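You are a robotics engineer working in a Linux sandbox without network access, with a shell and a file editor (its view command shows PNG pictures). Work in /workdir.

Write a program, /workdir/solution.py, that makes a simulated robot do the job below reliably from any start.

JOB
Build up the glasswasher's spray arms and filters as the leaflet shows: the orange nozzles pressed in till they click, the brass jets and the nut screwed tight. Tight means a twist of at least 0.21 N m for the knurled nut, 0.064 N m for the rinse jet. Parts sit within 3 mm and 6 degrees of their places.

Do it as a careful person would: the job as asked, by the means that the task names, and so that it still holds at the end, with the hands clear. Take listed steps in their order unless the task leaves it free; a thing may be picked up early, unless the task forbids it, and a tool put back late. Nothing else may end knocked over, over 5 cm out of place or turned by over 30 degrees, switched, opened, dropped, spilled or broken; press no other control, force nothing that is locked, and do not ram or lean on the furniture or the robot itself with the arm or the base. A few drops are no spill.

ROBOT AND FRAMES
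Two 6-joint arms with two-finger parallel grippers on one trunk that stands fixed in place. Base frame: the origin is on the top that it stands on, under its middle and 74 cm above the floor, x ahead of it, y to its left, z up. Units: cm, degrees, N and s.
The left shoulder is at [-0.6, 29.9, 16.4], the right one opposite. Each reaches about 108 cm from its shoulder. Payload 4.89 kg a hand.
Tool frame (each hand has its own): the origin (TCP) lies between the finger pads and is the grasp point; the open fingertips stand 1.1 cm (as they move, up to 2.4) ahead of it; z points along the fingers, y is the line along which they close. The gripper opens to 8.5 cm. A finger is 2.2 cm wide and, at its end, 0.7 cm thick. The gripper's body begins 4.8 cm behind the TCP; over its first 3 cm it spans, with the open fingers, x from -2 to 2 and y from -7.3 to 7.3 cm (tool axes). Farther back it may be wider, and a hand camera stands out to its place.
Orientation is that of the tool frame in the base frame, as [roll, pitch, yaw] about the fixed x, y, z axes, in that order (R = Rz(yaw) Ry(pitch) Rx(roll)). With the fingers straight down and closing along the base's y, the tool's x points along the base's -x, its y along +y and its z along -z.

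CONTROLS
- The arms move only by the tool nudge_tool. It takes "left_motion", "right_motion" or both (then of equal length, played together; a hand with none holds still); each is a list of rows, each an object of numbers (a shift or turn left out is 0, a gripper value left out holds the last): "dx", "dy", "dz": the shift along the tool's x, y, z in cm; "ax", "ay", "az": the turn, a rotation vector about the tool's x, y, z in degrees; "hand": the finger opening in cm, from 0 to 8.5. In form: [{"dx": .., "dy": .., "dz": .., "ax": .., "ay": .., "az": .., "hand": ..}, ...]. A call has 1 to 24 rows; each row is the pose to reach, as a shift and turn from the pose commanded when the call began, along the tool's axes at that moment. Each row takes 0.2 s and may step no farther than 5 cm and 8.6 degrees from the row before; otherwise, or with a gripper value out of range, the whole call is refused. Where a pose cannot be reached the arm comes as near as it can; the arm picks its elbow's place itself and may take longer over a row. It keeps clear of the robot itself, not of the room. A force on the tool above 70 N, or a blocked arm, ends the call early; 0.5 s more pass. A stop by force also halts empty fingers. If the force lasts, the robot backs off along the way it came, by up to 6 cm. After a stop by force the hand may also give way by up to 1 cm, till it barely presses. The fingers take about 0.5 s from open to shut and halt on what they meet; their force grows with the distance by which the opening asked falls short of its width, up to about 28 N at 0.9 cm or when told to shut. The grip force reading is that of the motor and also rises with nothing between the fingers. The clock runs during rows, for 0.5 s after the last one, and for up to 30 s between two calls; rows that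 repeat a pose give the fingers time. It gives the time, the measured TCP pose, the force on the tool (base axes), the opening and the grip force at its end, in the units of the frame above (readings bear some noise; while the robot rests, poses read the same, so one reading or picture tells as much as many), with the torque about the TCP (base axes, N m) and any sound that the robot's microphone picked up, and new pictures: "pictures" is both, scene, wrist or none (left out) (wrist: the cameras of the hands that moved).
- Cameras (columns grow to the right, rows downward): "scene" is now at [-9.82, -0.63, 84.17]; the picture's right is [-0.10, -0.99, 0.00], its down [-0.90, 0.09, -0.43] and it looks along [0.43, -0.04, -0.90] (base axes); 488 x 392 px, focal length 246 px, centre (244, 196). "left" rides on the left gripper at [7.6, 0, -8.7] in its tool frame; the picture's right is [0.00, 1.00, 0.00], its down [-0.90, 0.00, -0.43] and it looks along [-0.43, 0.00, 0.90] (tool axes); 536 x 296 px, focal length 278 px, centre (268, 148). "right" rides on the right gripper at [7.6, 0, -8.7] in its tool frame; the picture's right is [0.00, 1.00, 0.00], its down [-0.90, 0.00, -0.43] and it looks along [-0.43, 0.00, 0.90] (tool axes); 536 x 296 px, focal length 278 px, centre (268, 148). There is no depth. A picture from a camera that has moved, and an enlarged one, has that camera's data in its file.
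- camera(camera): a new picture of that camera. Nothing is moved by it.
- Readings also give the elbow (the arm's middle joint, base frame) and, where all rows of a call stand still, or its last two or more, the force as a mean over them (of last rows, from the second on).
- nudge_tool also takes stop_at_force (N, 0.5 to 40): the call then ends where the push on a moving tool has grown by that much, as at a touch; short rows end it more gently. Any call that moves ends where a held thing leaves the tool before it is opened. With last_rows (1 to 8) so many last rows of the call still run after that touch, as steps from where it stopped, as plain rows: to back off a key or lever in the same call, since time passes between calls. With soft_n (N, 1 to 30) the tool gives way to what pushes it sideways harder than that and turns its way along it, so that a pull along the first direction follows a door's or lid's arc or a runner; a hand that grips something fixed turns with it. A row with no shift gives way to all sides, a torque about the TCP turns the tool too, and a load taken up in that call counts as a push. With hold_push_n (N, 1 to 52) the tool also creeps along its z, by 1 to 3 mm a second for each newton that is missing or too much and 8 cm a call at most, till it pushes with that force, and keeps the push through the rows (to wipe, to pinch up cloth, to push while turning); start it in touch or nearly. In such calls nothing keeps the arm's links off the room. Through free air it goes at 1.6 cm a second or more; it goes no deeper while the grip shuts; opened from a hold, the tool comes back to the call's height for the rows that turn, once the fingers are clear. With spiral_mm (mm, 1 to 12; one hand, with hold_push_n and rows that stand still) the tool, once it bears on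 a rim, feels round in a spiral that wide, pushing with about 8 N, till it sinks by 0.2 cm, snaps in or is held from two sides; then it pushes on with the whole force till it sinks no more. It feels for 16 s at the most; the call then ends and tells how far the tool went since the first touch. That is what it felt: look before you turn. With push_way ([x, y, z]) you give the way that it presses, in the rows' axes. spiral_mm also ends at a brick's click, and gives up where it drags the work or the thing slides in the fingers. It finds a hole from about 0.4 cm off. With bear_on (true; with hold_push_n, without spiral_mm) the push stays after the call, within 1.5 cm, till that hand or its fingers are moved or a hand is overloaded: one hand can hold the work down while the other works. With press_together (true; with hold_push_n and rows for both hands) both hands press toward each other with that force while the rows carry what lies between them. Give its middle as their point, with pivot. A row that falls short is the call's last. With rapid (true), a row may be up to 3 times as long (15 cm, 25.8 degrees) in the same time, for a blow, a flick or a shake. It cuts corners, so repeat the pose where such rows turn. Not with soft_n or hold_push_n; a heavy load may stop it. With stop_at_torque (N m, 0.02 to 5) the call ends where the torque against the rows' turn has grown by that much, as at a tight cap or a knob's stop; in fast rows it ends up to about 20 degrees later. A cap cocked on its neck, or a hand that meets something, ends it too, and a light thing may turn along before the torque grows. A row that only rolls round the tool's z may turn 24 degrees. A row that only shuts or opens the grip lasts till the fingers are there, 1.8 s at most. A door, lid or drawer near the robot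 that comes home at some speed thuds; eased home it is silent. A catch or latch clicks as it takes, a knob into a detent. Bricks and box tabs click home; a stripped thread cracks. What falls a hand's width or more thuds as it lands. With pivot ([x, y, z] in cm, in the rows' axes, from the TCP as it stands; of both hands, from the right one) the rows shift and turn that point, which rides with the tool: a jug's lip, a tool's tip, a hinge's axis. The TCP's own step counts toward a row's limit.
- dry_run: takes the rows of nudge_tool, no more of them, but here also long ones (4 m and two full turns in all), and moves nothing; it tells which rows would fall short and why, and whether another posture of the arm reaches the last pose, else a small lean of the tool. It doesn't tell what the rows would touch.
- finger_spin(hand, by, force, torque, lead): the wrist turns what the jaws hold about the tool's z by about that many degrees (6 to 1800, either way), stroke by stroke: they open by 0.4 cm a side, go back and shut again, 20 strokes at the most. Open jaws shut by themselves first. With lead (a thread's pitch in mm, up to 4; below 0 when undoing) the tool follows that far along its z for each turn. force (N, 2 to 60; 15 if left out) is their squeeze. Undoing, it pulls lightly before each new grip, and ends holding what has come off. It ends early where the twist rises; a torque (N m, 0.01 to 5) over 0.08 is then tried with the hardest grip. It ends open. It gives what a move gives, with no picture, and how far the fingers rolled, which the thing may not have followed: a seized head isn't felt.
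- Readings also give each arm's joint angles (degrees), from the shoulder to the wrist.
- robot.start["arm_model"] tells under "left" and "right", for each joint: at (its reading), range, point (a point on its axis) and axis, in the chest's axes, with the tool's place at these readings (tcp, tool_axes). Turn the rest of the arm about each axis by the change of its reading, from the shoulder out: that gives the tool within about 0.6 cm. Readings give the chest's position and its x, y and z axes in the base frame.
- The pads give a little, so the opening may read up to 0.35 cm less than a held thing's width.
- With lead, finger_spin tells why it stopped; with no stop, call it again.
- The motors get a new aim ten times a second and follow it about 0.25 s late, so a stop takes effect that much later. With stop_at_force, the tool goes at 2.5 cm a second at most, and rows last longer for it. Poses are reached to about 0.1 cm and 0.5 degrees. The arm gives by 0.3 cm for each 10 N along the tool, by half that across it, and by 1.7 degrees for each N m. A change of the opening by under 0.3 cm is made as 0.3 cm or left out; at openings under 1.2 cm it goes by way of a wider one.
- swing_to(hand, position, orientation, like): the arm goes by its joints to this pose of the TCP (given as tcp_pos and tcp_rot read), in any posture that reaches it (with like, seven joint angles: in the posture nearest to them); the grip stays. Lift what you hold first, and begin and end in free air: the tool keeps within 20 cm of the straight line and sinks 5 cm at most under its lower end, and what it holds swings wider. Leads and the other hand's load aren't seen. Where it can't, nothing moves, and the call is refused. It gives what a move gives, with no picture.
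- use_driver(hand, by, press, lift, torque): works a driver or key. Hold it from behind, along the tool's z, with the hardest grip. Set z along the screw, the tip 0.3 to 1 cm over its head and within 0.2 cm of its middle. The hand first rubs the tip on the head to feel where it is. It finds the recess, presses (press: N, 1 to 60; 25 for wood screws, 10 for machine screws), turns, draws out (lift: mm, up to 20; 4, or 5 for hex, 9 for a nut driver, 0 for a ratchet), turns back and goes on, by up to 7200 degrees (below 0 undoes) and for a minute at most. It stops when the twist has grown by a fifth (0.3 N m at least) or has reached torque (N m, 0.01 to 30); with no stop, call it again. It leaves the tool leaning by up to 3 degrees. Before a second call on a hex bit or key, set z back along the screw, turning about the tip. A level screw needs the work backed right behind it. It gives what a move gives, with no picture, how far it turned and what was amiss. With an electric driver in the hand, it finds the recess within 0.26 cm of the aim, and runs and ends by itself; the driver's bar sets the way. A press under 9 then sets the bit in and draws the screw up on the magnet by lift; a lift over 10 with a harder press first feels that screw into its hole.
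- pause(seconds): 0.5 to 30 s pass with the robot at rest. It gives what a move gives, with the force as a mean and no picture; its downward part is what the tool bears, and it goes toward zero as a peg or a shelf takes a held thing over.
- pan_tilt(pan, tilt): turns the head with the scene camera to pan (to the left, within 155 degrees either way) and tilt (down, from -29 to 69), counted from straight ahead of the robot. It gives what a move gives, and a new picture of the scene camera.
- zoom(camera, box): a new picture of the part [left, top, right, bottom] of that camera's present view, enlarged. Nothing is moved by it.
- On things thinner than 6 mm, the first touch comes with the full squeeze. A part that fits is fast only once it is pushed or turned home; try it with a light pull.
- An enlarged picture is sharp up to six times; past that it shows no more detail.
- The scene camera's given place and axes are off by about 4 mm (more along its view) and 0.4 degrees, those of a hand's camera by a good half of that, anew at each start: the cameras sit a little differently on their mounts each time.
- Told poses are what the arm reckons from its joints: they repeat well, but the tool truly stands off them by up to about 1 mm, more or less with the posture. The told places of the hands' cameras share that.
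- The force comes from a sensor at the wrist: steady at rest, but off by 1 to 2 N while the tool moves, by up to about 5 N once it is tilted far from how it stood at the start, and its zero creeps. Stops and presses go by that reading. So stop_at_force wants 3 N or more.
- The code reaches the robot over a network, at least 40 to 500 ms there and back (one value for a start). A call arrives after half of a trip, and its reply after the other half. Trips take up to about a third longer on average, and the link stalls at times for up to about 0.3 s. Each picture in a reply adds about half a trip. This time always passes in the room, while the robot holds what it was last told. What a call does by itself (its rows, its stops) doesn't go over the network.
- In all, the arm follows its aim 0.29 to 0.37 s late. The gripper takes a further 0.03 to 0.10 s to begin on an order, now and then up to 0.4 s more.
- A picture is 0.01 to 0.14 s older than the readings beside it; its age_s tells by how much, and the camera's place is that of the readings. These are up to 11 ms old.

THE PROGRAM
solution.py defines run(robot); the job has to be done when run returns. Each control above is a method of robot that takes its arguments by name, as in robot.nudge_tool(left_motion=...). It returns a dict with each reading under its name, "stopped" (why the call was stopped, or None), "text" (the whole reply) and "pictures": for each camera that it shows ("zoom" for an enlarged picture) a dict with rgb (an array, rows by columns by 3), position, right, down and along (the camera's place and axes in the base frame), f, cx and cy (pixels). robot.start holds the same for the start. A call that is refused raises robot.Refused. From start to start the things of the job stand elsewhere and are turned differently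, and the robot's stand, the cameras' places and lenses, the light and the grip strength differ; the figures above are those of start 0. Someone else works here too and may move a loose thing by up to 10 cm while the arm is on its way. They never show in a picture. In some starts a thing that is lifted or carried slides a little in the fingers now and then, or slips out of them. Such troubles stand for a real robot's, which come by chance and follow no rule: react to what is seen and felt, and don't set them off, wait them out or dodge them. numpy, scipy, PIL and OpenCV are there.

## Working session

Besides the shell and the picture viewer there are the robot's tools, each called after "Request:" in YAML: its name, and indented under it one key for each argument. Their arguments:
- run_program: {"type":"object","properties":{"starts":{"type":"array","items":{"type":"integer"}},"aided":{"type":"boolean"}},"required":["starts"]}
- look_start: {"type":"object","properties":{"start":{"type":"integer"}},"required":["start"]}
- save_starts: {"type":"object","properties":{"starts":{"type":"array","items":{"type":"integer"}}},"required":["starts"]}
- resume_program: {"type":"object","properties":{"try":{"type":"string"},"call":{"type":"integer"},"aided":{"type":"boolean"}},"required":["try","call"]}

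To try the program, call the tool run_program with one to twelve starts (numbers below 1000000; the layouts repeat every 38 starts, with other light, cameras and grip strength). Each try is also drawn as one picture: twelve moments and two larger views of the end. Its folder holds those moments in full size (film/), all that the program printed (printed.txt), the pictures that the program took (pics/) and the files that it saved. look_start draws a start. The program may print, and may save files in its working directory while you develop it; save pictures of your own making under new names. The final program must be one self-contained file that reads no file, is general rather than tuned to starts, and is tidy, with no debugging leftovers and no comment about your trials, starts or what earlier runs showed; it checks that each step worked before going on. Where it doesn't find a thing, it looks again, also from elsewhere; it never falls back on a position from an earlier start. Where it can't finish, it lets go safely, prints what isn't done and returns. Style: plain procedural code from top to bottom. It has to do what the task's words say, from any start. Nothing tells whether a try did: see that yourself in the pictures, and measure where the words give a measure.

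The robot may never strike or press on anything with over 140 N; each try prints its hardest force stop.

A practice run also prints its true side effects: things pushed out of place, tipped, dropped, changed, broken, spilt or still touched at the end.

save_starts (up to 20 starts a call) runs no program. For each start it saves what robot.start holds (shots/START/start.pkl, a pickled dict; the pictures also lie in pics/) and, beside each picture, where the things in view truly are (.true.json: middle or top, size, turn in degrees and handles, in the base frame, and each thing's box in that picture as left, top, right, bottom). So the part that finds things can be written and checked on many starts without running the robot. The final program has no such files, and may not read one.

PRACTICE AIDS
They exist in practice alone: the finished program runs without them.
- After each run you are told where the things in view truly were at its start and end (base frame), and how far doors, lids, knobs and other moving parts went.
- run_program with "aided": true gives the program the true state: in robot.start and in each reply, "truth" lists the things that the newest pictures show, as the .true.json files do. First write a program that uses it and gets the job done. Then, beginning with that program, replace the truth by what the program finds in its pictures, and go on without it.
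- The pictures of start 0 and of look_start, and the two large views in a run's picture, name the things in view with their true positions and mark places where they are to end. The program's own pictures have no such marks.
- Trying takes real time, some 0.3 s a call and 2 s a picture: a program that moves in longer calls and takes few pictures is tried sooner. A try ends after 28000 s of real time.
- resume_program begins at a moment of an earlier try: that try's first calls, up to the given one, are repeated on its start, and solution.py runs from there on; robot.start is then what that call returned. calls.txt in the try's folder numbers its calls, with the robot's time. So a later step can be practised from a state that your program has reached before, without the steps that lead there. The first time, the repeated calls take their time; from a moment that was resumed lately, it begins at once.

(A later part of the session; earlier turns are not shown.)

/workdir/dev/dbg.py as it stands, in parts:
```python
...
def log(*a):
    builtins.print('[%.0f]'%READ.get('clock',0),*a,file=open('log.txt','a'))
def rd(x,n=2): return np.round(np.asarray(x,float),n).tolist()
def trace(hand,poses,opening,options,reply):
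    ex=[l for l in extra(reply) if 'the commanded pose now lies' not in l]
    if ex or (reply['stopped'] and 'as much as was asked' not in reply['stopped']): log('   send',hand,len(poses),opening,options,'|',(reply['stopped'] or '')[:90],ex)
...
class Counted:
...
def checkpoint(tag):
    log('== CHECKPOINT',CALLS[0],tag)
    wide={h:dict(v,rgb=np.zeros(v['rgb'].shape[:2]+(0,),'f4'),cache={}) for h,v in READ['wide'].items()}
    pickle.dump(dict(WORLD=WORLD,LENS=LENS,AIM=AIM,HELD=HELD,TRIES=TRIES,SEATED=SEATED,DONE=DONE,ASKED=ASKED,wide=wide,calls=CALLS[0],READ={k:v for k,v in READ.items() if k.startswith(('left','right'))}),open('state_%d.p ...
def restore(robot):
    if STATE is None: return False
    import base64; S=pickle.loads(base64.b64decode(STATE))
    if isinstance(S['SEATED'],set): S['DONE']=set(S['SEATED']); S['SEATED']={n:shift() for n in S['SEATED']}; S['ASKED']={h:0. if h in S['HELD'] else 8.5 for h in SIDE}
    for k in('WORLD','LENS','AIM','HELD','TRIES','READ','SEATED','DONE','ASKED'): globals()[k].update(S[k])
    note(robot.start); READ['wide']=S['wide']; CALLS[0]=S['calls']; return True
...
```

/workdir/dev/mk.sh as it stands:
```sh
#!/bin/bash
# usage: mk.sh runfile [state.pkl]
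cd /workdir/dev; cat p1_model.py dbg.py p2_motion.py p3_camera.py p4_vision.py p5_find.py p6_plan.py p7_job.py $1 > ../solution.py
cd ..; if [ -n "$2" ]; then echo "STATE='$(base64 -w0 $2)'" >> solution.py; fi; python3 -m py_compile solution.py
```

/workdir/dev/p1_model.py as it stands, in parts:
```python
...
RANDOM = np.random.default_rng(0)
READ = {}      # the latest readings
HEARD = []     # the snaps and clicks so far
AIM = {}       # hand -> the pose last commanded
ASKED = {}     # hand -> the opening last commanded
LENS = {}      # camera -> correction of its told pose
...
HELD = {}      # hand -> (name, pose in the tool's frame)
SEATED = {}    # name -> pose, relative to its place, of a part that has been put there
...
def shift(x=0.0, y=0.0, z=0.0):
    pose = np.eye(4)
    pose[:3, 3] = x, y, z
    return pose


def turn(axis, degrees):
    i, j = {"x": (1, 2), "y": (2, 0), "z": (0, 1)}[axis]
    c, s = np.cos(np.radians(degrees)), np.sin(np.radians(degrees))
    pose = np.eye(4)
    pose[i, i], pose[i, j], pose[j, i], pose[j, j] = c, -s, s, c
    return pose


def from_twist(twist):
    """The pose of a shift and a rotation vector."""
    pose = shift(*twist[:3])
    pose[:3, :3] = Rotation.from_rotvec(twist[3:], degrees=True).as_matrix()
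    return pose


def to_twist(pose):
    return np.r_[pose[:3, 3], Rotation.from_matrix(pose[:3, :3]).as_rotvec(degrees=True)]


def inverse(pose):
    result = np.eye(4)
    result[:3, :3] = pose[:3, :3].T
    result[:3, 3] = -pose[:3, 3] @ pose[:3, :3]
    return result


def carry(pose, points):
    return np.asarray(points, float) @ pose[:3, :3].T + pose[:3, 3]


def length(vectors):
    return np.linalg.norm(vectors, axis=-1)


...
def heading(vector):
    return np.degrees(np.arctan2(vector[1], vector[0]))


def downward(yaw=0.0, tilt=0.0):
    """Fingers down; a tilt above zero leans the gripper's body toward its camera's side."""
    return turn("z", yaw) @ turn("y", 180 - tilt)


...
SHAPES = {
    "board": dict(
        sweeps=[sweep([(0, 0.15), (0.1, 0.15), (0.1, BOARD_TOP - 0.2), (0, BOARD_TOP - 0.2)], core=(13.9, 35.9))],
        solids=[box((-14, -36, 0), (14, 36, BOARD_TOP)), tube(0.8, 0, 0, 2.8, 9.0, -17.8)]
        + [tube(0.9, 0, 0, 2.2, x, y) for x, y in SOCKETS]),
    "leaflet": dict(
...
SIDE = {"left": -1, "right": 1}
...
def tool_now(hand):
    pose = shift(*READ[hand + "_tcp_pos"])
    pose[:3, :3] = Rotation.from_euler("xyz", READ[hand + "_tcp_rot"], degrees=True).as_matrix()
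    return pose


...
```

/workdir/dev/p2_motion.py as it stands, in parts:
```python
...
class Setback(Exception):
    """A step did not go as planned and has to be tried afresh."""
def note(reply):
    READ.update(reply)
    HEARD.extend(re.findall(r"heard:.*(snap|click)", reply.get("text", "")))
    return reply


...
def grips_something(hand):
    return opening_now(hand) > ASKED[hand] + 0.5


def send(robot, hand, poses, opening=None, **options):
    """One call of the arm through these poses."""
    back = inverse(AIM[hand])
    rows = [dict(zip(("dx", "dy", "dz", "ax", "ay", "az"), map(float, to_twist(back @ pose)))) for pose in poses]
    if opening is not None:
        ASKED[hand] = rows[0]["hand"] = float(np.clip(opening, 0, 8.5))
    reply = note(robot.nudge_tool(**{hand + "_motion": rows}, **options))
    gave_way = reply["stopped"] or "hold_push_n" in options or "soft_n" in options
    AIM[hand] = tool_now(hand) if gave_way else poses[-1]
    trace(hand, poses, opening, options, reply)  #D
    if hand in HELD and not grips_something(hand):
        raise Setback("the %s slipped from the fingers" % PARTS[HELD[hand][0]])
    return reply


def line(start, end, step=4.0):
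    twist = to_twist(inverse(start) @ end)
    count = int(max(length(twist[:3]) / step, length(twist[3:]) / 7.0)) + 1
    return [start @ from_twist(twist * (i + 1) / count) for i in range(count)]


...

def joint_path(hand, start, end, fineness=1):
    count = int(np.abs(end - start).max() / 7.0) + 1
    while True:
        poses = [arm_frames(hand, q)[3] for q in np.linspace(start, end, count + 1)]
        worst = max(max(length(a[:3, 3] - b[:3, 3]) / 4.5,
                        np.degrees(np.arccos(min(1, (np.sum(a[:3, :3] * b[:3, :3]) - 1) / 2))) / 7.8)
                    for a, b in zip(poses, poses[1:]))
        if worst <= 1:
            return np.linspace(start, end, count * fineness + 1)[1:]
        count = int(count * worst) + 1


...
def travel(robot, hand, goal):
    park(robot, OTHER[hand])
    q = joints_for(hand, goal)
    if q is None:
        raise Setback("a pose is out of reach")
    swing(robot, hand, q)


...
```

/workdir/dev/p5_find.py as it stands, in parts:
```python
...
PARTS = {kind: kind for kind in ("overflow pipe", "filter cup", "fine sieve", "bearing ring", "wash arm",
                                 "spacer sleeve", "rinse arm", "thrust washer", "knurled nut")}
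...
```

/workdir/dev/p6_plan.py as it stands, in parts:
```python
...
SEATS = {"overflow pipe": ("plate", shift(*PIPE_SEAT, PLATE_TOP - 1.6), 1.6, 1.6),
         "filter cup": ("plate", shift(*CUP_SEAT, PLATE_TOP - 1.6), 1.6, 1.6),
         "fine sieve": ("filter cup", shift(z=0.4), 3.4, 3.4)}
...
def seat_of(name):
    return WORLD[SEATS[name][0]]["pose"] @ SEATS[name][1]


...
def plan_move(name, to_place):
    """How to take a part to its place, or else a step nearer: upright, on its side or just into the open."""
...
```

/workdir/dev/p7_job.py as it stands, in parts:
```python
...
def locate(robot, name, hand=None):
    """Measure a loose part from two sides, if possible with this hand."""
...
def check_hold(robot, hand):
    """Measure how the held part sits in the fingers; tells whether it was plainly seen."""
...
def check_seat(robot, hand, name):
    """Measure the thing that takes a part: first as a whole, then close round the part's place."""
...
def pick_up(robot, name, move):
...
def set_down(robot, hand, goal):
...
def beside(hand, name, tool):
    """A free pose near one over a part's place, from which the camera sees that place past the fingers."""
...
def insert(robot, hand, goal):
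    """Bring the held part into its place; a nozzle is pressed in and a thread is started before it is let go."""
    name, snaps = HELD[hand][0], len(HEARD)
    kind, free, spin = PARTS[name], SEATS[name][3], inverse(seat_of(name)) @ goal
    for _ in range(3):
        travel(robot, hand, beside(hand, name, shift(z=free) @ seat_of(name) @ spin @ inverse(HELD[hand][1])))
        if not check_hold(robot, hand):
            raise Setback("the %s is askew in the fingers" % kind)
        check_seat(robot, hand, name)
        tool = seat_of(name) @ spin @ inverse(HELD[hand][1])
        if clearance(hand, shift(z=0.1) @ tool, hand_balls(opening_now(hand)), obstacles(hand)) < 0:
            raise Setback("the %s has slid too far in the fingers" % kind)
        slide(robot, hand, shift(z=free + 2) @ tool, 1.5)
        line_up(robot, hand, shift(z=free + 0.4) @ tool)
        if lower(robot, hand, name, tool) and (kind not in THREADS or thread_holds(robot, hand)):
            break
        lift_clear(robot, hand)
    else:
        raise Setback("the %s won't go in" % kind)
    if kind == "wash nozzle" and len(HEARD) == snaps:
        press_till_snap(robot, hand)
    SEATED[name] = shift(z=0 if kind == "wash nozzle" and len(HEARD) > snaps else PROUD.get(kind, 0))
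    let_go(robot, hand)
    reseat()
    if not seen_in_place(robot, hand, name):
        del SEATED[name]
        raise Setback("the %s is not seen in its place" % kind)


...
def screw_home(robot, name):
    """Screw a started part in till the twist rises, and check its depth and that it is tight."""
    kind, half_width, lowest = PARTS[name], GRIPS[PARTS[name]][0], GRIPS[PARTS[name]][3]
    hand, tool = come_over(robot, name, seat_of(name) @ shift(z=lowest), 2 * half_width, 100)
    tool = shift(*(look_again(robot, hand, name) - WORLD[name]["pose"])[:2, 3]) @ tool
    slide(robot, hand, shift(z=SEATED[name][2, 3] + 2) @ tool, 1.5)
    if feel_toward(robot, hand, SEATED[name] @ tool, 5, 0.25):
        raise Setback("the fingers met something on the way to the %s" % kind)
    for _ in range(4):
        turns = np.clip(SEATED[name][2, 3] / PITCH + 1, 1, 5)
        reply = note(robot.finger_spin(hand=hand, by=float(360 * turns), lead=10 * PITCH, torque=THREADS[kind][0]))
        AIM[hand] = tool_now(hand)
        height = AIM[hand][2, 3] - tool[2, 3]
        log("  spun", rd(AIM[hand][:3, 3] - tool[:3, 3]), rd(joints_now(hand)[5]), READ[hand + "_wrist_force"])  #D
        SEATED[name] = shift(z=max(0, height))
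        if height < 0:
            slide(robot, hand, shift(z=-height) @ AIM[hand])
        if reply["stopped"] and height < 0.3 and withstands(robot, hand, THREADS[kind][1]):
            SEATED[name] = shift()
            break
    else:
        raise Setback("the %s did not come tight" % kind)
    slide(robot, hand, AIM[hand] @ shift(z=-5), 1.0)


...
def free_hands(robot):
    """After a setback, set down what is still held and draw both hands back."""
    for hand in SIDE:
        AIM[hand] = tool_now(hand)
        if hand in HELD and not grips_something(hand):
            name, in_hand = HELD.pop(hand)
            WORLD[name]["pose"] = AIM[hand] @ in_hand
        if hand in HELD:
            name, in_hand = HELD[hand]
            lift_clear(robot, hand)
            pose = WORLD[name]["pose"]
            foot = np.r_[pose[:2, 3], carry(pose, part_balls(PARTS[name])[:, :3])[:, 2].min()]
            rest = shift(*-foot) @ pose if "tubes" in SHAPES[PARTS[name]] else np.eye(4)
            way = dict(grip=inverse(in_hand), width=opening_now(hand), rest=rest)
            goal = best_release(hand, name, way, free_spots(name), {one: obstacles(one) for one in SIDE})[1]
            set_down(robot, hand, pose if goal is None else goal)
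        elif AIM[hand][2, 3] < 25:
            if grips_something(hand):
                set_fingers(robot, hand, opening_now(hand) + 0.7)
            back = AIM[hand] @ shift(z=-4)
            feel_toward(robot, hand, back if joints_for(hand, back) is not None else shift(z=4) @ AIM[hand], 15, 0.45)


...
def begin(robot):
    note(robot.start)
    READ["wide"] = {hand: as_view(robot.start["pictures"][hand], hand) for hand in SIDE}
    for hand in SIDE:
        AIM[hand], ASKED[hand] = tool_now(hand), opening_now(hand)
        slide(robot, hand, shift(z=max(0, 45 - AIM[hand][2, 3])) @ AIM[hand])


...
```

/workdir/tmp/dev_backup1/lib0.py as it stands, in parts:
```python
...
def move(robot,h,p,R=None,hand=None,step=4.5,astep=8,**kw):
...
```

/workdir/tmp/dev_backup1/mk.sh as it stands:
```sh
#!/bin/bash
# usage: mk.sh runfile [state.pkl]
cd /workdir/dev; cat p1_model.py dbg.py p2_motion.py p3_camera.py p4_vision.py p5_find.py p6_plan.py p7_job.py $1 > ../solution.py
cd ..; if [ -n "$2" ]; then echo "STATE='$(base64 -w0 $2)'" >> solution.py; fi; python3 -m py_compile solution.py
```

```bash
cd /workdir; cat > dev/t9.py <<'E'
def run(robot):
    robot=Counted(robot); restore(robot)
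    for hand,pt,yaw in(('left',(31,-8,22),-30),('right',(31,10,22),20)):
        G=shift(*pt)@downward(yaw); travel(robot,hand,G); AIM[hand]=tool_now(hand); A=AIM[hand].copy()
        e=lambda: rd((tool_now(hand)-AIM[hand])[:3,3])
        out=[]
        for k in range(3): send(robot,hand,[AIM[hand]]*3); out.append(e())
        log('still',out)
        for d in((.03,0,0),(0,.03,0),(-.06,0,0),(0,0,-.06),(0,0,-.15),(0,0,.15)):
            out=[]
            for k in range(6): send(robot,hand,[shift(*d)@AIM[hand]]*3); out.append(e())
            log('step',d,out)
        for step,kw in((.06,dict(stop_at_force=6)),(.06,{}),(.2,dict(stop_at_force=6)),(.2,{})):
            out=[]
            for k in range(4):
                g=shift(z=-.6)@AIM[hand]; send(robot,hand,line(AIM[hand],g,step)+[g],**kw); out.append(e())
            log('down',step,kw,out)
            g=shift(z=2.4)@AIM[hand]; send(robot,hand,line(AIM[hand],g)+[g]); log('up',e())
        log(READ['text'])
E
dev/mk.sh t9.py runs/023_start0/state_178.pkl
```

```text
(no output)
```

Request:
resume_program:
  try: "023_start0"
  call: 178
  aided: true

```text
start 0: the program ran to its end; ended at 658 s after 121 calls; force stops 0; side effects: none; picture: runs/024_start0/film.png
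truly, at the start (base frame, cm): sump plate middle [30.9, 2.5, 8.9], turned -90.0 degrees; overflow pipe middle [41.7, -17.8, 5.7], turned -95.0 degrees; bearing ring middle [27.7, -29.2, 1.7], turned -12.0 degrees; wash arm middle [27.6, 20.1, 2.4], turned 179.0 degrees; spacer sleeve middle [37.0, -37.4, 1.1], turned -79.0 degrees; rinse arm middle [40.1, 31.5, 2.2], turned 5.0 degrees; thrust washer middle [53.2, -29.4, 0.5], turned 111.0 degrees; knurled nut middle [16.9, -18.7, 2.2], turned 53.0 degrees; wash nozzle middle [19.4, 26.7, 2.0], turned 1.0 degrees; spray arm leaflet middle [56.4, 1.0, 13.3], turned -90.0 degrees; blue parts board middle [30.5, 1.0, 1.4], turned -90.0 degrees
truly, at the end (base frame, cm): sump plate middle [30.9, 2.5, 8.9], turned -90.0 degrees; filter cup middle [25.7, 12.0, 4.9], turned -166.0 degrees; fine sieve middle [25.7, 12.1, 5.5], turned 34.0 degrees; overflow pipe middle [24.3, -9.0, 7.5], turned -65.0 degrees; bearing ring middle [30.9, 2.5, 7.1], turned 33.0 degrees; wash arm middle [30.9, 2.5, 8.8], turned 89.0 degrees; spacer sleeve middle [37.0, -37.4, 1.1], turned -79.0 degrees; rinse arm middle [40.1, 31.5, 2.2], turned 5.0 degrees; thrust washer middle [53.2, -29.4, 0.5], turned 111.0 degrees; knurled nut middle [16.9, -18.7, 2.2], turned 53.0 degrees; wash nozzle middle [15.3, -3.0, 0.8], turned 36.0 degrees; wash nozzle middle [19.4, 26.8, 2.0], turned 82.0 degrees; blue parts board middle [30.5, 1.0, 1.4], turned -90.0 degrees; spray arm leaflet middle [56.4, 1.0, 13.3], turned -90.0 degrees; tart middle [30.0, 43.3, 1.4], turned -99.0 degrees; tart middle [38.4, 43.3, 1.4], turned 15.0 degrees
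truly, parts that move: pizza box inner wall turns from 90 (shut) to 0 (open) degrees: 0 at the start, 0 to 0 on the way, 0 at the end; pizza box wall top turns from 90 (shut) to 0 (open) degrees: 0 at the start, 0 to 0 on the way, 0 at the end
```

```bash
cd /workdir; cat runs/024_start0/log.txt | cut -c1-260 | sed 's/, /,/g' | head -50; grep -h "would meet" runs/023*/log.txt | cut -c1-330
```

```text
[438] still [[0.0,0.01,0.01],[0.0,0.01,0.01],[0.0,0.01,0.01]]
[447] step (0.03,0,0) [[-0.03,0.01,0.01],[0.07,0.0,-0.01],[0.04,0.0,-0.01],[0.01,0.0,-0.01],[0.08,0.0,0.0],[0.05,0.0,0.0]]
[456] step (0,0.03,0) [[0.05,-0.03,0.0],[0.06,0.03,0.01],[0.06,-0.0,0.01],[0.03,0.08,-0.02],[0.03,0.05,-0.02],[0.03,0.02,-0.02]]
[466] step (-0.06,0,0) [[0.09,0.02,-0.02],[0.05,-0.0,-0.03],[0.03,0.01,-0.03],[0.09,0.01,-0.03],[0.03,0.02,0.0],[0.09,0.02,0.0]]
[475] step (0,0,-0.06) [[0.09,0.02,0.06],[0.09,0.02,-0.0],[0.09,0.02,0.06],[0.1,0.03,-0.0],[0.1,0.03,0.06],[0.08,-0.0,0.03]]
[484] step (0,0,-0.15) [[0.07,0.01,-0.03],[0.09,0.02,0.02],[0.08,0.01,-0.02],[0.1,0.01,0.02],[0.09,0.02,-0.02],[0.08,-0.0,0.01]]
[494] step (0,0,0.15) [[0.11,0.02,-0.02],[0.11,-0.0,0.04],[0.09,0.01,-0.01],[0.08,-0.0,0.02],[0.08,0.01,-0.01],[0.09,-0.01,0.04]]
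[507] down 0.06 {'stop_at_force': 6} [[0.08,0.02,0.03],[0.07,0.05,-0.03],[0.08,0.05,0.07],[0.07,0.04,0.06]]
[508] up [0.05,0.03,0.07]
[522] down 0.06 {} [[0.08,0.03,0.06],[0.04,0.06,0.01],[0.06,0.03,0.02],[0.05,0.05,0.0]]
[523] up [0.03,0.05,-0.01]
[531] down 0.2 {'stop_at_force': 6} [[0.08,0.03,-0.02],[0.05,0.05,-0.01],[0.06,0.03,0.0],[0.05,0.01,-0.03]]
[532] up [0.07,0.14,0.0]
[540] down 0.2 {} [[0.07,0.05,-0.04],[0.04,0.12,0.02],[0.07,0.06,0.02],[0.06,0.06,-0.05]]
[542] up [0.03,0.09,0.0]
[542] clock: 541.5
left_tcp_pos: [30.82,-7.76,21.64]
left_tcp_rot: [-179.9,-0.2,149.9]
left_wrist_force: [-0.1,-0.1,0.3]
left_wrist_torque: [0.01,-0.01,-0.01]
left_gripper_width: 3.76
left_gripper_force: 0.0
left_joint angles: [49.5,9.3,0.0,99.3,108.4,89.9,19.4]
left_elbow: [9.89,36.29,58.3]
right_tcp_pos: [3.42,-26.64,58.97]
right_tcp_rot: [-179.9,0.3,179.9]
right_wrist_force: [-0.4,0.6,-0.6]
right_wrist_torque: [-0.08,-0.06,-0.01]
right_gripper_width: 4.84
right_gripper_force: 0.0
right_joint angles: [40.9,-35.2,0.0,70.4,35.3,90.2,41.0]
right_elbow: [-13.01,-57.5,51.1]
left joints allow a turn about the tool's z of: [190.0,-150.0]
chest position: [0.02,-0.0,16.4]
chest axes: [[1.0,0.0,0.0],[0.0,1.0,0.0],[0.0,0.0,1.0]]
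head pan,tilt: [0.0,66.0]
[555] still [[0.0,-0.01,0.0],[0.0,-0.01,0.0],[0.0,-0.01,0.0]]
[564] step (0.03,0,0) [[0.06,-0.02,0.0],[0.02,-0.02,0.0],[-0.01,-0.02,0.0],[0.08,0.0,-0.01],[0.04,0.0,0.0],[0.01,0.0,0.0]]
[573] step (0,0.03,0) [[0.01,-0.03,0.0],[0.02,0.03,-0.02],[0.02,0.0,-0.02],[0.02,-0.03,-0.02],[-0.0,0.02,-0.01],[-0.0,-0.01,-0.01]]
[583] step (-0.06,0,0) [[0.06,-0.01,-0.01],[0.03,0.02,-0.01],[-0.02,0.02,0.0],[0.04,0.02,0.0],[0.02,-0.01,-0.04],[0.08,-0.01,-0.05]]
[592] step (0,0,-0.06) [[0.08,-0.01,0.01],[-0.03,0.02,0.01],[-0.03,0.02,0.07],[-0.02,0.02,0.02],[-0.02,0.02,0.08],[-0.02,0.01,0.04]]
[601] step (0,0,-0.15) [[-0.02,0.02,-0.02],[-0.02,0.02,0.01],[-0.03,0.01,-0.02],[-0.04,0.01,0.04],[0.07,-0.01,-0.01],[0.06,0.0,0.04]]
[610] step (0,0,0.15) [[0.06,-0.01,-0.02],[0.07,0.0,0.03],[0.07,0.0,-0.02],[0.05,0.0,0.03],[0.05,0.0,-0.05],[0.06,0.0,0.03]]
[624] down 0.06 {'stop_at_force': 6} [[0.06,0.0,0.08],[0.04,0.0,0.05],[0.05,-0.01,0.07],[0.04,-0.02,0.02]]
[625] up [0.06,-0.02,0.04]
[639] down 0.06 {} [[0.06,-0.02,0.09],[0.04,-0.01,0.03],[0.08,-0.01,0.04],[0.04,-0.03,0.0]]
[640] up [0.04,-0.01,0.01]
[648] down 0.2 {'stop_at_force': 6} [[0.05,-0.03,0.01],[0.03,-0.02,0.0],[0.08,0.0,-0.02],[0.03,-0.04,0.02]]
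[649] up [0.03,-0.03,0.03]
[657] down 0.2 {} [[0.04,0.0,0.04],[0.04,-0.01,0.01],[0.05,0.01,-0.01],[0.03,-0.01,0.05]]
[726]    send left 13 None {} |  ['left hand out of reach, approached as far as the arm can: row 5 (row 5: the arm would meet the other arm; short by 0.3 cm and 4.0 degrees)']
[1395]    send left 3 None {} |  ['left hand out of reach, approached as far as the arm can: row 1 (row 1: the arm would meet the other arm; short by 0.6 cm and 0.0 degrees)']
[1396]    send left 16 None {'stop_at_force': 5} |  ['left hand out of reach, approached as far as the arm can: row 2 (row 2: the arm would meet the other arm; short by 0.4 cm and 0.0 degrees)']
[568]    send left 10 None {} |  ['left hand out of reach, approached as far as the arm can: row 9 (row 9: the arm would meet the other arm; short by 0.7 cm and 0.0 degrees)']
[587]    send left 23 None {} |  ["left hand out of reach, approached as far as the arm can: row 3 (row 3: the arm would meet the robot's body; short by 0.3 cm and 4.0 degrees)"]
```

```bash
cd /workdir; grep -rh "commanded pose now" runs/*/log.txt runs/*/printed.txt runs/*/calls.txt | cut -c1-420 | head -5; sed -n 1,12p runs/024_start0/calls.txt | cut -c1-300; sed -n 182,200p runs/024_start0/calls.txt | cut -c1-260
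```

```text
[165]    send right 23 None {'stop_at_force': 6} | stopped in row 16 (right hand): the force on the tool changed by as much as was asked; the commanded pose now lies on the row's line, as far along as the tool got | z err [0.04, 0.04, 0.66] F [0.0, 0.2, 0.6] w 2.28 ["right joints allow a turn about the tool's z of: [180.0, -170.0]", "stopped in row 16 (right hand): the force on the tool changed by as much as was aske
[217]    send left 23 None {'stop_at_force': 6} | stopped in row 16 (left hand): the force on the tool changed by as much as was asked; the commanded pose now lies on the row's line, as far along as the tool got | z err [-0.02, -0.02, 0.65] F [-0.6, -0.2, 0.8] w 4.75 ["left joints allow a turn about the tool's z of: [190.0, -150.0]", "stopped in row 16 (left hand): the force on the tool changed by as much as was aske
[269]    send left 23 None {'stop_at_force': 6} | stopped in row 11 (left hand): the force on the tool changed by as much as was asked; the commanded pose now lies on the row's line, as far along as the tool got | z err [0.04, -0.04, 1.06] F [0.1, -0.7, 1.9] w 1.27 ["left joints allow a turn about the tool's z of: [180.0, -170.0]", "stopped in row 11 (left hand): the force on the tool changed by as much as was asked;
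[332]    send right 23 None {'stop_at_force': 6} | stopped in row 10 (right hand): the force on the tool changed by as much as was asked; the commanded pose now lies on the row's line, as far along as the tool got | z err [0.01, 0.04, 0.96] F [2.5, 1.5, 1.9] w 4.12 ["right joints allow a turn about the tool's z of: [170.0, -170.0]", "stopped in row 10 (right hand): the force on the tool changed by as much as was aske
1 1.6 s nudge_tool
2 3.8 s nudge_tool
3 8.2 s nudge_tool
4 13.0 s nudge_tool
5 14.4 s pan_tilt
6 14.8 s zoom
7 15.6 s zoom
8 16.1 s zoom
9 16.8 s zoom
10 17.4 s zoom
11 17.9 s zoom
12 18.5 s zoom
182 437.8 s nudge_tool
183 439.3 s nudge_tool
184 440.9 s nudge_tool
185 442.4 s nudge_tool
186 444.0 s nudge_tool
187 445.6 s nudge_tool
188 447.1 s nudge_tool
189 448.6 s nudge_tool
190 450.2 s nudge_tool
191 451.8 s nudge_tool
192 453.3 s nudge_tool
193 454.8 s nudge_tool
194 456.4 s nudge_tool
195 458.0 s nudge_tool
196 459.5 s nudge_tool
197 461.0 s nudge_tool
198 462.5 s nudge_tool
199 464.1 s nudge_tool
200 465.8 s nudge_tool
```

```bash
cd /workdir; cat > dev/t9.py <<'E'
def follow(robot, hand, poses):
    poses = poses + poses[-1:]
    for first in range(0, len(poses), 24): send(robot, hand, poses[first:first + 24])
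def eul(P): return Rotation.from_matrix(P[:3,:3]).as_euler('xyz',degrees=True)
def run(robot):
    robot=Counted(robot); begin(robot)
    for hand in SIDE:
        for k in range(7):
            G=shift(*(RANDOM.uniform(-8,8,3)*(1,1,.3)+(30,0,30)))@downward(RANDOM.uniform(-60,60)); travel(robot,hand,G)
            out=[]
            for j in range(4):
                send(robot,hand,[shift(*RANDOM.uniform(-.3,.3,3))@AIM[hand]]*3)
                out.append((rd(AIM[hand][:3,3]%1,3),rd((tool_now(hand)-AIM[hand])[:3,3])))
            log(hand,out,rd(eul(AIM[hand]),2),READ[hand+'_tcp_rot'])
        r=robot.dry_run(**{hand+'_motion':[dict(dx=0.0)]}); log(r['text'])
E
dev/mk.sh t9.py
```

```text
(no output)
```

Request:
run_program:
  starts: [0]
  aided: true

```text
start 0: the program ran to its end; ended at 138 s after 76 calls; force stops 0; side effects: none; picture: runs/025_start0/film.png
truly, at the start (base frame, cm): sump plate middle [30.9, 2.5, 8.9], turned -90.0 degrees; overflow pipe middle [41.7, -17.8, 5.7], turned -95.0 degrees; bearing ring middle [27.7, -29.2, 1.7], turned -12.0 degrees; wash arm middle [27.6, 20.1, 2.4], turned 179.0 degrees; spacer sleeve middle [37.0, -37.4, 1.1], turned -79.0 degrees; rinse arm middle [40.1, 31.5, 2.2], turned 5.0 degrees; thrust washer middle [53.2, -29.4, 0.5], turned 111.0 degrees; knurled nut middle [16.9, -18.7, 2.2], turned 53.0 degrees; wash nozzle middle [19.4, 26.7, 2.0], turned 1.0 degrees; spray arm leaflet middle [56.4, 1.0, 13.3], turned -90.0 degrees; blue parts board middle [30.5, 1.0, 1.4], turned -90.0 degrees
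truly, at the end (base frame, cm): sump plate middle [30.9, 2.5, 8.9], turned -90.0 degrees; filter cup middle [19.6, -36.6, 2.6], turned 87.0 degrees; fine sieve middle [26.0, -40.0, 2.1], turned 5.0 degrees; overflow pipe middle [41.7, -17.8, 5.7], turned -95.0 degrees; bearing ring middle [27.7, -29.2, 1.7], turned -12.0 degrees; wash arm middle [27.6, 20.1, 2.4], turned 179.0 degrees; spacer sleeve middle [37.0, -37.4, 1.1], turned -79.0 degrees; rinse arm middle [40.1, 31.5, 2.2], turned 5.0 degrees; thrust washer middle [53.2, -29.4, 0.5], turned 111.0 degrees; knurled nut middle [16.9, -18.7, 2.2], turned 53.0 degrees; wash nozzle middle [19.4, 26.7, 2.0], turned 1.0 degrees; blue parts board middle [30.5, 1.0, 1.4], turned -90.0 degrees; spray arm leaflet middle [56.4, 1.0, 13.3], turned -90.0 degrees
```

```bash
cd /workdir; cat runs/025_start0/log.txt | sed 's/, /,/g; s/0\././g' | cut -c1-300
```

```text
[18] left [([.955,.394,.053],[.02,-.06,-.01]),([.919,.667,.053],[-.02,-.04,-.04]),([.874,.739,.35],[.03,.0,-.04]),([.143,.715,.505],[-.01,-.0,-.0])] [18.0,.0,121.98] [179.8,.1,121.9]
[26] left [([.798,.65,.626],[.0,-.01,-.01]),([.658,.673,.592],[.04,-.01,.04]),([.916,.398,.731],[-.02,.0,-.02]),([.985,.115,.862],[-.01,-.06,-.03])] [18.0,.0,169.76] [-179.8,.0,169.8]
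[36] left [([.465,.915,.005],[.01,-.04,-.05]),([.711,.64,.199],[-.04,-.01,-.02]),([.66,.838,.905],[.03,-.11,-.02]),([.579,.585,.996],[-.01,-.06,-.02])] [-18.0,.0,-128.51] [-179.9,.1,-128.6]
[46] left [([.671,.285,.834],[-.03,-.01,-.06]),([.834,.572,.888],[-.03,-.08,-.04]),([.726,.385,.992],[-.04,.02,-.04]),([.543,.431,.053],[.04,-.01,-.1])] [18.0,.0,135.22] [-179.8,.1,135.2]
[56] left [([.403,.33,.756],[.01,-.06,.02]),([.451,.148,.94],[.02,-.06,-.07]),([.444,.442,.75],[.04,-.04,-.02]),([.722,.622,.739],[-.03,-.06,.0])] [-18.0,.0,-15.71] [179.9,.1,-15.7]
[64] left [([.19,.825,.638],[.02,-.06,-.03]),([.368,.66,.555],[-.05,-.01,-.06]),([.318,.685,.323],[.0,-.04,-.04]),([.263,.385,.47],[.05,-.03,-.07])] [-18.0,.0,-13.36] [-179.8,-.2,-13.2]
[71] left [([.782,.471,.964],[-.02,-.1,.02]),([.0,.592,.84],[-.02,-.07,.01]),([.161,.635,.597],[.03,-.03,.03]),([.096,.379,.582],[-.02,-.08,-.05])] [-18.0,.0,-141.47] [-179.9,-.1,-141.2]
[71] every row is in reach
[86] right [([.744,.909,.655],[-.06,-.04,-.01]),([.649,.753,.848],[-.07,.03,.0]),([.7,.739,.702],[-.0,.04,.06]),([.444,.449,.75],[-.01,.02,.01])] [18.0,.0,134.72] [-18.0,.1,134.6]
[94] right [([.252,.717,.318],[-.0,-.03,-.02]),([.407,.832,.566],[-.03,-.03,-.02]),([.6,.639,.715],[-.05,.01,.04]),([.352,.595,.653],[-.01,-.02,-.01])] [18.0,.0,174.25] [179.8,.0,174.2]
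[103] right [([.037,.053,.076],[-.05,-.05,.03]),([.14,.209,.842],[-.02,.01,.03]),([.215,.157,.911],[.01,.02,.07]),([.331,.209,.051],[-.03,-.04,.01])] [18.0,.0,12.59] [179.8,.0,12.7]
[112] right [([.366,.444,.238],[-.05,-.01,.07]),([.298,.243,.465],[-.01,-.01,.03]),([.535,.972,.284],[-.08,.05,-.01]),([.617,.145,.348],[-.05,-.05,.03])] [18.0,.0,147.5] [-179.9,-.2,147.3]
[121] right [([.133,.949,.958],[.04,-.07,-.03]),([.172,.24,.915],[.02,-.04,.04]),([.378,.989,.14],[.0,.01,-.0]),([.643,.846,.848],[.03,.0,-.01])] [-18.0,.0,-142.14] [179.8,.0,-142.1]
[129] right [([.692,.088,.264],[-.04,-.04,.03]),([.502,.965,.309],[.04,-.02,.07]),([.288,.673,.269],[.03,-.02,.0]),([.445,.742,.164],[-.01,.02,.01])] [-18.0,.0,-132.28] [179.8,.1,-132.5]
[137] right [([.365,.757,.454],[.01,-.02,.05]),([.499,.546,.323],[.0,.05,.03]),([.637,.586,.563],[-.03,-.02,.01]),([.606,.53,.447],[-.03,.07,.0])] [18.0,.0,-146.88] [18.0,-.1,-146.7]
[137] every row is in reach
```

```bash
cd /workdir; python3 - <<'E'
def sub(f,a,b,n=1):
    s=open(f).read(); assert s.count(a)>=1,(f,a); open(f,'w').write(s.replace(a,b) if n==0 else s.replace(a,b,n))
f='dev/p2_motion.py'
s=open(f).read()
a=s.index('def send('); b=s.index('def joint_path(')
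s=s[:a]+'''def resync(hand):
    """Take the measured pose for the commanded one, after a call that left it unknown."""
    AIM[hand], AIM_WEIGHT[hand] = tool_now(hand), 1


def send(robot, hand, poses, opening=None, **options):
    """One call of the arm through these poses."""
    start, back = AIM[hand], inverse(AIM[hand])
    rows = [dict(zip(("dx", "dy", "dz", "ax", "ay", "az"), map(float, to_twist(back @ pose)))) for pose in poses]
    if opening is not None:
        ASKED[hand] = rows[0]["hand"] = float(np.clip(opening, 0, 8.5))
    reply = note(robot.nudge_tool(**{hand + "_motion": rows}, **options))
    AIM[hand] = poses[-1]
    if reply["stopped"] and "stop_at_force" in options:
        way = (poses[-1] - start)[:3, 3]
        AIM[hand] = shift(*way * ((tool_now(hand) - start)[:3, 3] @ way) / (way @ way + 1e-9)) @ start
    elif reply["stopped"] or "hold_push_n" in options:
        resync(hand)
    trace(hand, poses, opening, options, reply)  #D
    if hand in HELD and not grips_something(hand):
        raise Setback("the %s slipped from the fingers" % PARTS[HELD[hand][0]])
    return reply


def line(start, end, step=4.0):
    twist = to_twist(inverse(start) @ end)
    count = int(max(length(twist[:3]) / step, length(twist[3:]) / 7.0)) + 1
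    return [start @ from_twist(twist * (i + 1) / count) for i in range(count)]


def follow(robot, hand, poses):
    """Move through free air; the readings, averaged over moves, keep the commanded pose known."""
    poses = poses + poses[-1:]
    for first in range(0, len(poses), 24):
        reply = send(robot, hand, poses[first:first + 24])
        if reply["stopped"]:
            raise Setback("a move was stopped: %s" % reply["stopped"])
    error = to_twist(inverse(AIM[hand]) @ tool_now(hand))
    if length(error[:3]) > 0.25 or length(error[3:]) > 1:
        log("resync", hand, rd(error))  #D
        return resync(hand)
    AIM_WEIGHT[hand] = min(AIM_WEIGHT[hand] + 1, 6)
    AIM[hand] = AIM[hand] @ from_twist(error / AIM_WEIGHT[hand])


def slide(robot, hand, goal, step=4.0):
    follow(robot, hand, line(AIM[hand], goal, step))


def feel_toward(robot, hand, goal, force, step):
    """Move slowly toward a pose; tells whether a push of that force ended the move."""
    poses = line(AIM[hand], goal, step) + [goal]
    return any(send(robot, hand, poses[first:first + 24], stop_at_force=force)["stopped"]
               for first in range(0, len(poses), 24))


def line_up(robot, hand, goal, tip):
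    """Come down to a pose. The arm moves in steps of about 1 mm; a slight lean makes up for that at the tip."""
    slide(robot, hand, shift(z=0.5) @ goal, 1.0)
    send(robot, hand, line(AIM[hand], goal, 0.2) + [goal])
    for _ in range(3):
        actual = tool_now(hand)
        miss = (carry(goal, tip) - carry(actual, tip)) * (1, 1, 0)
        log("  line up", rd(miss[:2], 3))  #D
        if length(miss) < 0.025:
            break
        lever = carry(actual, tip) - actual[:3, 3]
        lean = np.clip(np.degrees(np.cross(lever, miss) / (lever @ lever)), -1.2, 1.2)
        pose = from_twist(np.r_[0, 0, 0, lean]) @ AIM[hand]
        pose[:3, 3] = np.r_[np.clip(actual[:2, 3], goal[:2, 3] - 0.06, goal[:2, 3] + 0.06), goal[2, 3]]
        send(robot, hand, [pose] * 3)


'''+s[b:]
open(f,'w').write(s)
sub('dev/p1_model.py','''ASKED = {} ''','''AIM_WEIGHT = dict(left=1, right=1)  # on how many readings that pose rests
ASKED = {} ''')
sub('dev/p7_job.py','''        AIM[hand] = tool_now(hand)
        height = AIM''','''        resync(hand)
        height = AIM''')
sub('dev/p7_job.py','''        AIM[hand] = tool_now(hand)
        if hand in HELD and not''','''        if hand in HELD and not''')
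sub('dev/p7_job.py','''line_up(robot, hand, shift(z=free + 0.4) @ tool)''','''line_up(robot, hand, shift(z=free + 0.3) @ tool, carry(HELD[hand][1], (0, 0, SHAPES[kind]["low"])))''')
E
cat > dev/t9.py <<'E'
def run(robot):
    robot=Counted(robot); restore(robot); name='wash nozzle 1'; SEATS[name]=SEATS['wash nozzle 5']
    while True:
        locate(robot,name); move=plan_move(name,True); pick_up(robot,name,move); hand=move['hand']
        if move['final']: break
        set_down(robot,hand,move['goal'])
    checkpoint('holding')
E
dev/mk.sh t9.py runs/023_start0/state_178.pkl
```

```text
(no output)
```

Request:
resume_program:
  try: "023_start0"
  call: 178
  aided: true

```text
start 0: the program ran to its end; ended at 553 s after 48 calls; force stops 0; side effects: wa nozzle is still touched; picture: runs/026_start0/film.png
truly, at the start (base frame, cm): sump plate middle [30.9, 2.5, 8.9], turned -90.0 degrees; overflow pipe middle [41.7, -17.8, 5.7], turned -95.0 degrees; bearing ring middle [27.7, -29.2, 1.7], turned -12.0 degrees; wash arm middle [27.6, 20.1, 2.4], turned 179.0 degrees; spacer sleeve middle [37.0, -37.4, 1.1], turned -79.0 degrees; rinse arm middle [40.1, 31.5, 2.2], turned 5.0 degrees; thrust washer middle [53.2, -29.4, 0.5], turned 111.0 degrees; knurled nut middle [16.9, -18.7, 2.2], turned 53.0 degrees; wash nozzle middle [19.4, 26.7, 2.0], turned 1.0 degrees; spray arm leaflet middle [56.4, 1.0, 13.3], turned -90.0 degrees; blue parts board middle [30.5, 1.0, 1.4], turned -90.0 degrees
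truly, at the end (base frame, cm): sump plate middle [30.9, 2.5, 8.9], turned -90.0 degrees; filter cup middle [25.7, 12.0, 4.9], turned -166.0 degrees; fine sieve middle [25.7, 12.1, 5.5], turned 34.0 degrees; overflow pipe middle [24.3, -9.0, 7.5], turned -65.0 degrees; bearing ring middle [30.9, 2.5, 7.1], turned 33.0 degrees; wash arm middle [30.9, 2.5, 8.8], turned 89.0 degrees; rinse arm middle [40.1, 31.5, 2.2], turned 5.0 degrees; wash nozzle middle [15.3, -3.0, 0.8], turned 36.0 degrees; wash nozzle middle [19.4, 26.8, 2.0], turned 82.0 degrees; wash nozzle middle [9.6, 3.2, 0.8], turned 7.0 degrees; wash nozzle middle [9.7, -5.1, 0.8], turned 81.0 degrees; wash nozzle middle [22.4, 33.1, 5.3], turned -7.0 degrees; tart middle [21.6, 43.3, 1.4], turned 147.0 degrees; baking tray middle [30.0, 47.4, 0.4], turned 90.0 degrees; tart middle [21.6, 51.6, 1.4], turned 90.0 degrees; tart middle [38.4, 43.3, 1.4], turned 15.0 degrees
```

```bash
cd /workdir; cat runs/026_start0/log.txt | cut -c1-200
```

```text
[444] located wash nozzle 1 [10.22, 15.87, 0.8] 90.0 0.92
[444] PLAN wash nozzle 1 right [24.11, 22.73, 1.99] lean 90.0 slant 0.0 0.0 spare 1.2 cost 2.13
[456] again [-0.01, 0.01, 0.01, -0.17, 0.03, 0.0] 0.93
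[478] set down -0.04
[492] located wash nozzle 1 [23.87, 22.61, 1.99] 90.0 0.95
[492] PLAN wash nozzle 1 right [22.5, 33.0, 2.09] lean 0.0 slant 30.0 60.0 spare 1.2 cost 4.21
[498] again [-0.0, -0.01, 0.01, 0.31, 0.04, -0.0] 0.91
[513] hold [0.1, 0.03, -0.0, 0.8, 0.01, 0.0] 0.93
[522] set down -0.02
[538] located wash nozzle 1 [22.44, 33.05, 2.34] 0.0 0.94
[538] PLAN wash nozzle 1 right final lean 0.0 slant 0.0 0.0 spare 1.2 cost 1.09
[543] again [0.01, -0.0, 0.0, 0.07, -0.01, 0.0] 0.93
[553] == CHECKPOINT 226 holding
```

```bash
cd /workdir; cat > dev/t9.py <<'E'
def run(robot):
    robot=Counted(robot); restore(robot); name='wash nozzle 1'; SEATS[name]=SEATS['wash nozzle 5']; hand='right'; kind=PARTS[name]; free=.9
    import builtins
    quiet=lambda *a:None; L=globals()['log']
    for yaw in (0,90):
      for off in ((0,0),(.08,0),(-.08,0),(0,.08),(0,-.08),(.16,0),(0,.16),(0,-.16),(-.16,0)):
        globals()['log']=quiet
        spin=inverse(seat_of(name))@shift(*seat_of(name)[:3,3])@turn('z',yaw)
        travel(robot, hand, beside(hand, name, shift(z=free) @ seat_of(name) @ spin @ inverse(HELD[hand][1])))
        h0=HELD[hand][1]; check_hold(robot,hand); check_seat(robot,hand,name)
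        tool = seat_of(name) @ spin @shift(*off)@ inverse(HELD[hand][1]); tip=carry(HELD[hand][1],(0,0,-.9))
        slide(robot, hand, shift(z=free + 2) @ tool, 1.5); line_up(robot, hand, shift(z=free + 0.3) @ tool, tip)
        A=AIM[hand]; F0=np.array(READ[hand+'_wrist_force']); R=(seat_of(name)@spin)[:3,:3]; out=[]
        miss=R.T@(carry(tool_now(hand),tip)-carry(tool,tip))
        for d in np.arange(.3,1.6,.15):
            send(robot,hand,[shift(z=-d)@A]*3); F=R.T@(READ[hand+'_wrist_force']-F0); out.append('%.2f:%.1f'%(tool_now(hand)[2,3]-tool[2,3],F[2]))
            if F[2]>8.5 or HEARD: break
        up=feel_toward(robot,hand,A,3,.1)
        L(yaw,off,'dhold',rd(to_twist(inverse(h0)@HELD[hand][1])[[0,2,4]]),'arm',rd(heading(SEATED['wash arm'][:3,0]),1),'miss',rd(miss[:2]),' '.join(out),'F',rd(F[:2],1),'up',up,HEARD)
        if HEARD: return
        feel_toward(robot,hand,shift(z=2)@A,15,.3)
E
dev/mk.sh t9.py runs/026_start0/state_226.pkl
```

```text
(no output)
```

Request:
resume_program:
  try: "026_start0"
  call: 226
  aided: true

```text
start 0: the program ran to its end; ended at 1094 s after 333 calls; force stops 0; side effects: wa nozzle is still touched; picture: runs/027_start0/film.png
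truly, at the start (base frame, cm): sump plate middle [30.9, 2.5, 8.9], turned -90.0 degrees; overflow pipe middle [41.7, -17.8, 5.7], turned -95.0 degrees; bearing ring middle [27.7, -29.2, 1.7], turned -12.0 degrees; wash arm middle [27.6, 20.1, 2.4], turned 179.0 degrees; spacer sleeve middle [37.0, -37.4, 1.1], turned -79.0 degrees; rinse arm middle [40.1, 31.5, 2.2], turned 5.0 degrees; thrust washer middle [53.2, -29.4, 0.5], turned 111.0 degrees; knurled nut middle [16.9, -18.7, 2.2], turned 53.0 degrees; wash nozzle middle [19.4, 26.7, 2.0], turned 1.0 degrees; spray arm leaflet middle [56.4, 1.0, 13.3], turned -90.0 degrees; blue parts board middle [30.5, 1.0, 1.4], turned -90.0 degrees
truly, at the end (base frame, cm): sump plate middle [30.9, 2.5, 8.9], turned -90.0 degrees; filter cup middle [25.7, 12.1, 4.9], turned -166.0 degrees; fine sieve middle [25.7, 12.1, 5.5], turned 34.0 degrees; overflow pipe middle [24.3, -9.0, 7.5], turned -65.0 degrees; bearing ring middle [30.9, 2.6, 7.1], turned 34.0 degrees; wash arm middle [30.9, 2.5, 8.8], turned 90.0 degrees; spacer sleeve middle [37.0, -37.4, 1.1], turned -79.0 degrees; rinse arm middle [40.1, 31.5, 2.2], turned 5.0 degrees; knurled nut middle [16.9, -18.7, 2.2], turned 53.0 degrees; wash nozzle middle [15.3, -3.0, 0.8], turned 36.0 degrees; wash nozzle middle [9.6, 3.2, 0.8], turned 7.0 degrees; wash nozzle middle [9.7, -5.1, 0.8], turned 81.0 degrees; wash nozzle middle [31.0, -8.3, 12.5], turned 11.0 degrees; rinse jet middle [25.2, -14.1, 2.2], turned 141.0 degrees; rinse jet middle [15.1, -9.3, 0.9], turned -88.0 degrees; rinse jet middle [10.7, -14.3, 1.0], turned -169.0 degrees
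```

```bash
cd /workdir; cat runs/027_start0/log.txt | sed 's/, /,/g; s/0\././g' | cut -c1-250
```

```text
[584] 0 (0,0) dhold [-.05,.07,-.21] arm -.3 miss [.01,-.0] .93:.3 .79:1.6 .65:1.2 .52:2.3 .44:3.5 .35:4.3 .25:6.2 .09:7.5 -.02:9.4 F [.8,-1.4] up True []
[614] 0 (.08,0) dhold [.0,.01,-.09] arm -.5 miss [.0,-.01] .83:.1 .74:.1 .58:1.2 .47:2.6 .37:3.3 .25:5.1 .20:6.2 .11:7.2 .04:8.6 F [-.6,-1.4] up False []
[645] 0 (-.08,0) dhold [-.02,.02,-.03] arm -.1 miss [-.01,-.01] .90:.2 .75:1.1 .59:1.2 .46:2.7 .39:3.5 .31:5.2 .24:6.4 .08:7.1 .02:8.8 F [.8,-.3] up False []
[675] 0 (0,.08) dhold [.06,-.04,.2] arm -.1 miss [-.0,.01] .94:-.0 .72:.0 .65:1.2 .57:3.8 .39:4.1 .31:4.0 .24:7.1 .09:7.5 -.00:8.8 F [-.2,-3.5] up True []
[706] 0 (0,-.08) dhold [-.03,.01,-.13] arm -.3 miss [-.02,-.0] .87:.1 .79:.5 .63:1.6 .55:3.6 .52:4.2 .34:6.5 .28:6.9 .17:8.4 .04:8.4 F [-.8,2.7] up True []
[731] 0 (.16,0) dhold [-.0,.02,-.03] arm -.1 miss [-.01,.02] .82:-.1 .73:.0 .61:1.9 .56:4.4 .50:6.7 .45:9.7 F [-.7,-1.2] up False []
[763] 0 (0,.16) dhold [-.01,-.02,.05] arm -.2 miss [-.02,.0] .90:.0 .76:-.4 .63:2.2 .55:4.0 .40:3.6 .29:5.1 .23:7.3 .12:8.1 .07:1.3 F [-.7,-4.6] up True []
[792] 0 (0,-.16) dhold [-.0,.01,.02] arm -.1 miss [.0,.01] .89:-.0 .78:.2 .60:1.3 .55:4.1 .49:6.1 .45:8.2 .40:1.8 F [-1.2,-1.3] up False []
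[823] 0 (-.16,0) dhold [.01,-.02,.13] arm -.0 miss [.0,.0] .91:.1 .72:.4 .64:.7 .49:2.0 .41:3.7 .28:5.1 .23:6.6 .09:6.9 .03:8.8 F [.2,2.5] up True []
[857] 90 (0,0) dhold [.05,-.01,.21] arm -.9 miss [.0,.02] .88:.1 .70:.4 .65:1.1 .53:3.6 .48:6.5 .46:7.5 .21:5.6 .08:7.0 .01:8.2 F [-1.5,-1.0] up False []
[885] 90 (.08,0) dhold [-.0,-.01,.18] arm -1.2 miss [-.01,.01] .89:.1 .80:.2 .65:1.2 .54:3.9 .50:5.6 .45:8.2 .40:1.8 F [-1.6,1.9] up False []
[914] 90 (-.08,0) dhold [.03,-.01,1.64] arm -1.5 miss [.01,-.01] .86:-.0 .77:.1 .65:2.2 .54:3.5 .50:5.1 .44:7.4 .38:11.1 F [-1.5,1.8] up False []
[946] 90 (0,.08) dhold [-.08,.08,-.72] arm -.4 miss [-.01,-.02] .87:.1 .82:1.4 .68:2.5 .49:2.4 .40:3.1 .29:4.7 .22:6.2 .10:7.1 .03:8.7 F [-1.0,.7] up False []
[975] 90 (0,-.08) dhold [-.02,.0,.59] arm -.6 miss [.01,.0] .94:.1 .73:.8 .67:1.8 .55:2.7 .39:3.1 .31:5.4 .26:7.3 .10:7.5 .03:9.1 F [-5.1,1.7] up True []
[1000] 90 (.16,0) dhold [-.01,.01,.75] arm -.5 miss [-.01,.01] .88:.1 .78:.3 .65:2.7 .61:4.6 .57:7.3 .52:1.2 F [-1.7,1.2] up False []
[1032] 90 (0,.16) dhold [.02,.01,-.07] arm -.4 miss [.02,-.01] .92:.4 .81:.8 .64:1.2 .52:2.8 .42:3.2 .33:5.1 .26:7.2 .12:7.5 .06:1.0 F [-1.1,.1] up True []
[1062] 90 (0,-.16) dhold [-.04,-.06,2.54] arm -.5 miss [-.0,.0] .93:.3 .78:1.9 .66:2.2 .49:1.7 .41:2.9 .29:4.2 .22:5.8 .10:6.8 .01:8.3 F [-1.5,2.0] up False []
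[1091] 90 (-.16,0) dhold [-.0,.02,.79] arm .0 miss [-.0,.0] .90:-.0 .76:1.2 .64:.9 .50:1.8 .42:3.7 .28:4.5 .22:6.6 .09:7.2 -.01:8.8 F [3.4,.7] up True []
```

```bash
cd /workdir; python3 - <<'E'
s=open('dev/t9.py').read()
s=s.replace("((0,0),(.08,0),(-.08,0),(0,.08),(0,-.08),(.16,0),(0,.16),(0,-.16),(-.16,0))","((0,0),(.08,0),(-.08,0),(.16,0),(0,-.16),(.24,0),(0,.24),(-.24,0))")
s=s.replace("send(robot,hand,[shift(z=-d)@A]*3);","H=HELD[hand][1]; send(robot,hand,[shift(z=-d)@A@H@turn('z',a)@inverse(H) for a in(6,12,6,0,-6,-12,-6,0,0,0)]);")
open('dev/t9.py','w').write(s)
E
dev/mk.sh t9.py runs/026_start0/state_226.pkl
```

```text
(no output)
```

Request:
resume_program:
  try: "026_start0"
  call: 226
  aided: true

```text
start 0: the program ran to its end; ended at 1217 s after 293 calls; force stops 0; side effects: wa nozzle is still touched; picture: runs/028_start0/film.png
truly, at the start (base frame, cm): sump plate middle [30.9, 2.5, 8.9], turned -90.0 degrees; overflow pipe middle [41.7, -17.8, 5.7], turned -95.0 degrees; bearing ring middle [27.7, -29.2, 1.7], turned -12.0 degrees; wash arm middle [27.6, 20.1, 2.4], turned 179.0 degrees; spacer sleeve middle [37.0, -37.4, 1.1], turned -79.0 degrees; rinse arm middle [40.1, 31.5, 2.2], turned 5.0 degrees; thrust washer middle [53.2, -29.4, 0.5], turned 111.0 degrees; knurled nut middle [16.9, -18.7, 2.2], turned 53.0 degrees; wash nozzle middle [19.4, 26.7, 2.0], turned 1.0 degrees; spray arm leaflet middle [56.4, 1.0, 13.3], turned -90.0 degrees; blue parts board middle [30.5, 1.0, 1.4], turned -90.0 degrees
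truly, at the end (base frame, cm): sump plate middle [30.9, 2.5, 8.9], turned -90.0 degrees; filter cup middle [25.7, 12.0, 4.9], turned -166.0 degrees; fine sieve middle [25.7, 12.1, 5.5], turned 34.0 degrees; overflow pipe middle [24.3, -9.0, 7.5], turned -65.0 degrees; bearing ring middle [30.9, 2.6, 7.1], turned 33.0 degrees; wash arm middle [30.9, 2.5, 8.8], turned 90.0 degrees; spacer sleeve middle [37.0, -37.4, 1.1], turned -79.0 degrees; rinse arm middle [40.1, 31.5, 2.2], turned 5.0 degrees; knurled nut middle [16.9, -18.7, 2.2], turned 53.0 degrees; wash nozzle middle [15.3, -3.0, 0.8], turned 36.0 degrees; wash nozzle middle [19.4, 26.8, 2.0], turned 82.0 degrees; wash nozzle middle [9.6, 3.2, 0.8], turned 7.0 degrees; wash nozzle middle [9.7, -5.1, 0.8], turned 81.0 degrees; wash nozzle middle [30.9, -8.4, 12.6], turned 10.0 degrees; wash nozzle middle [15.3, -27.0, 1.2], turned 67.0 degrees; rinse jet middle [22.3, -23.5, 2.2], turned -136.0 degrees
```

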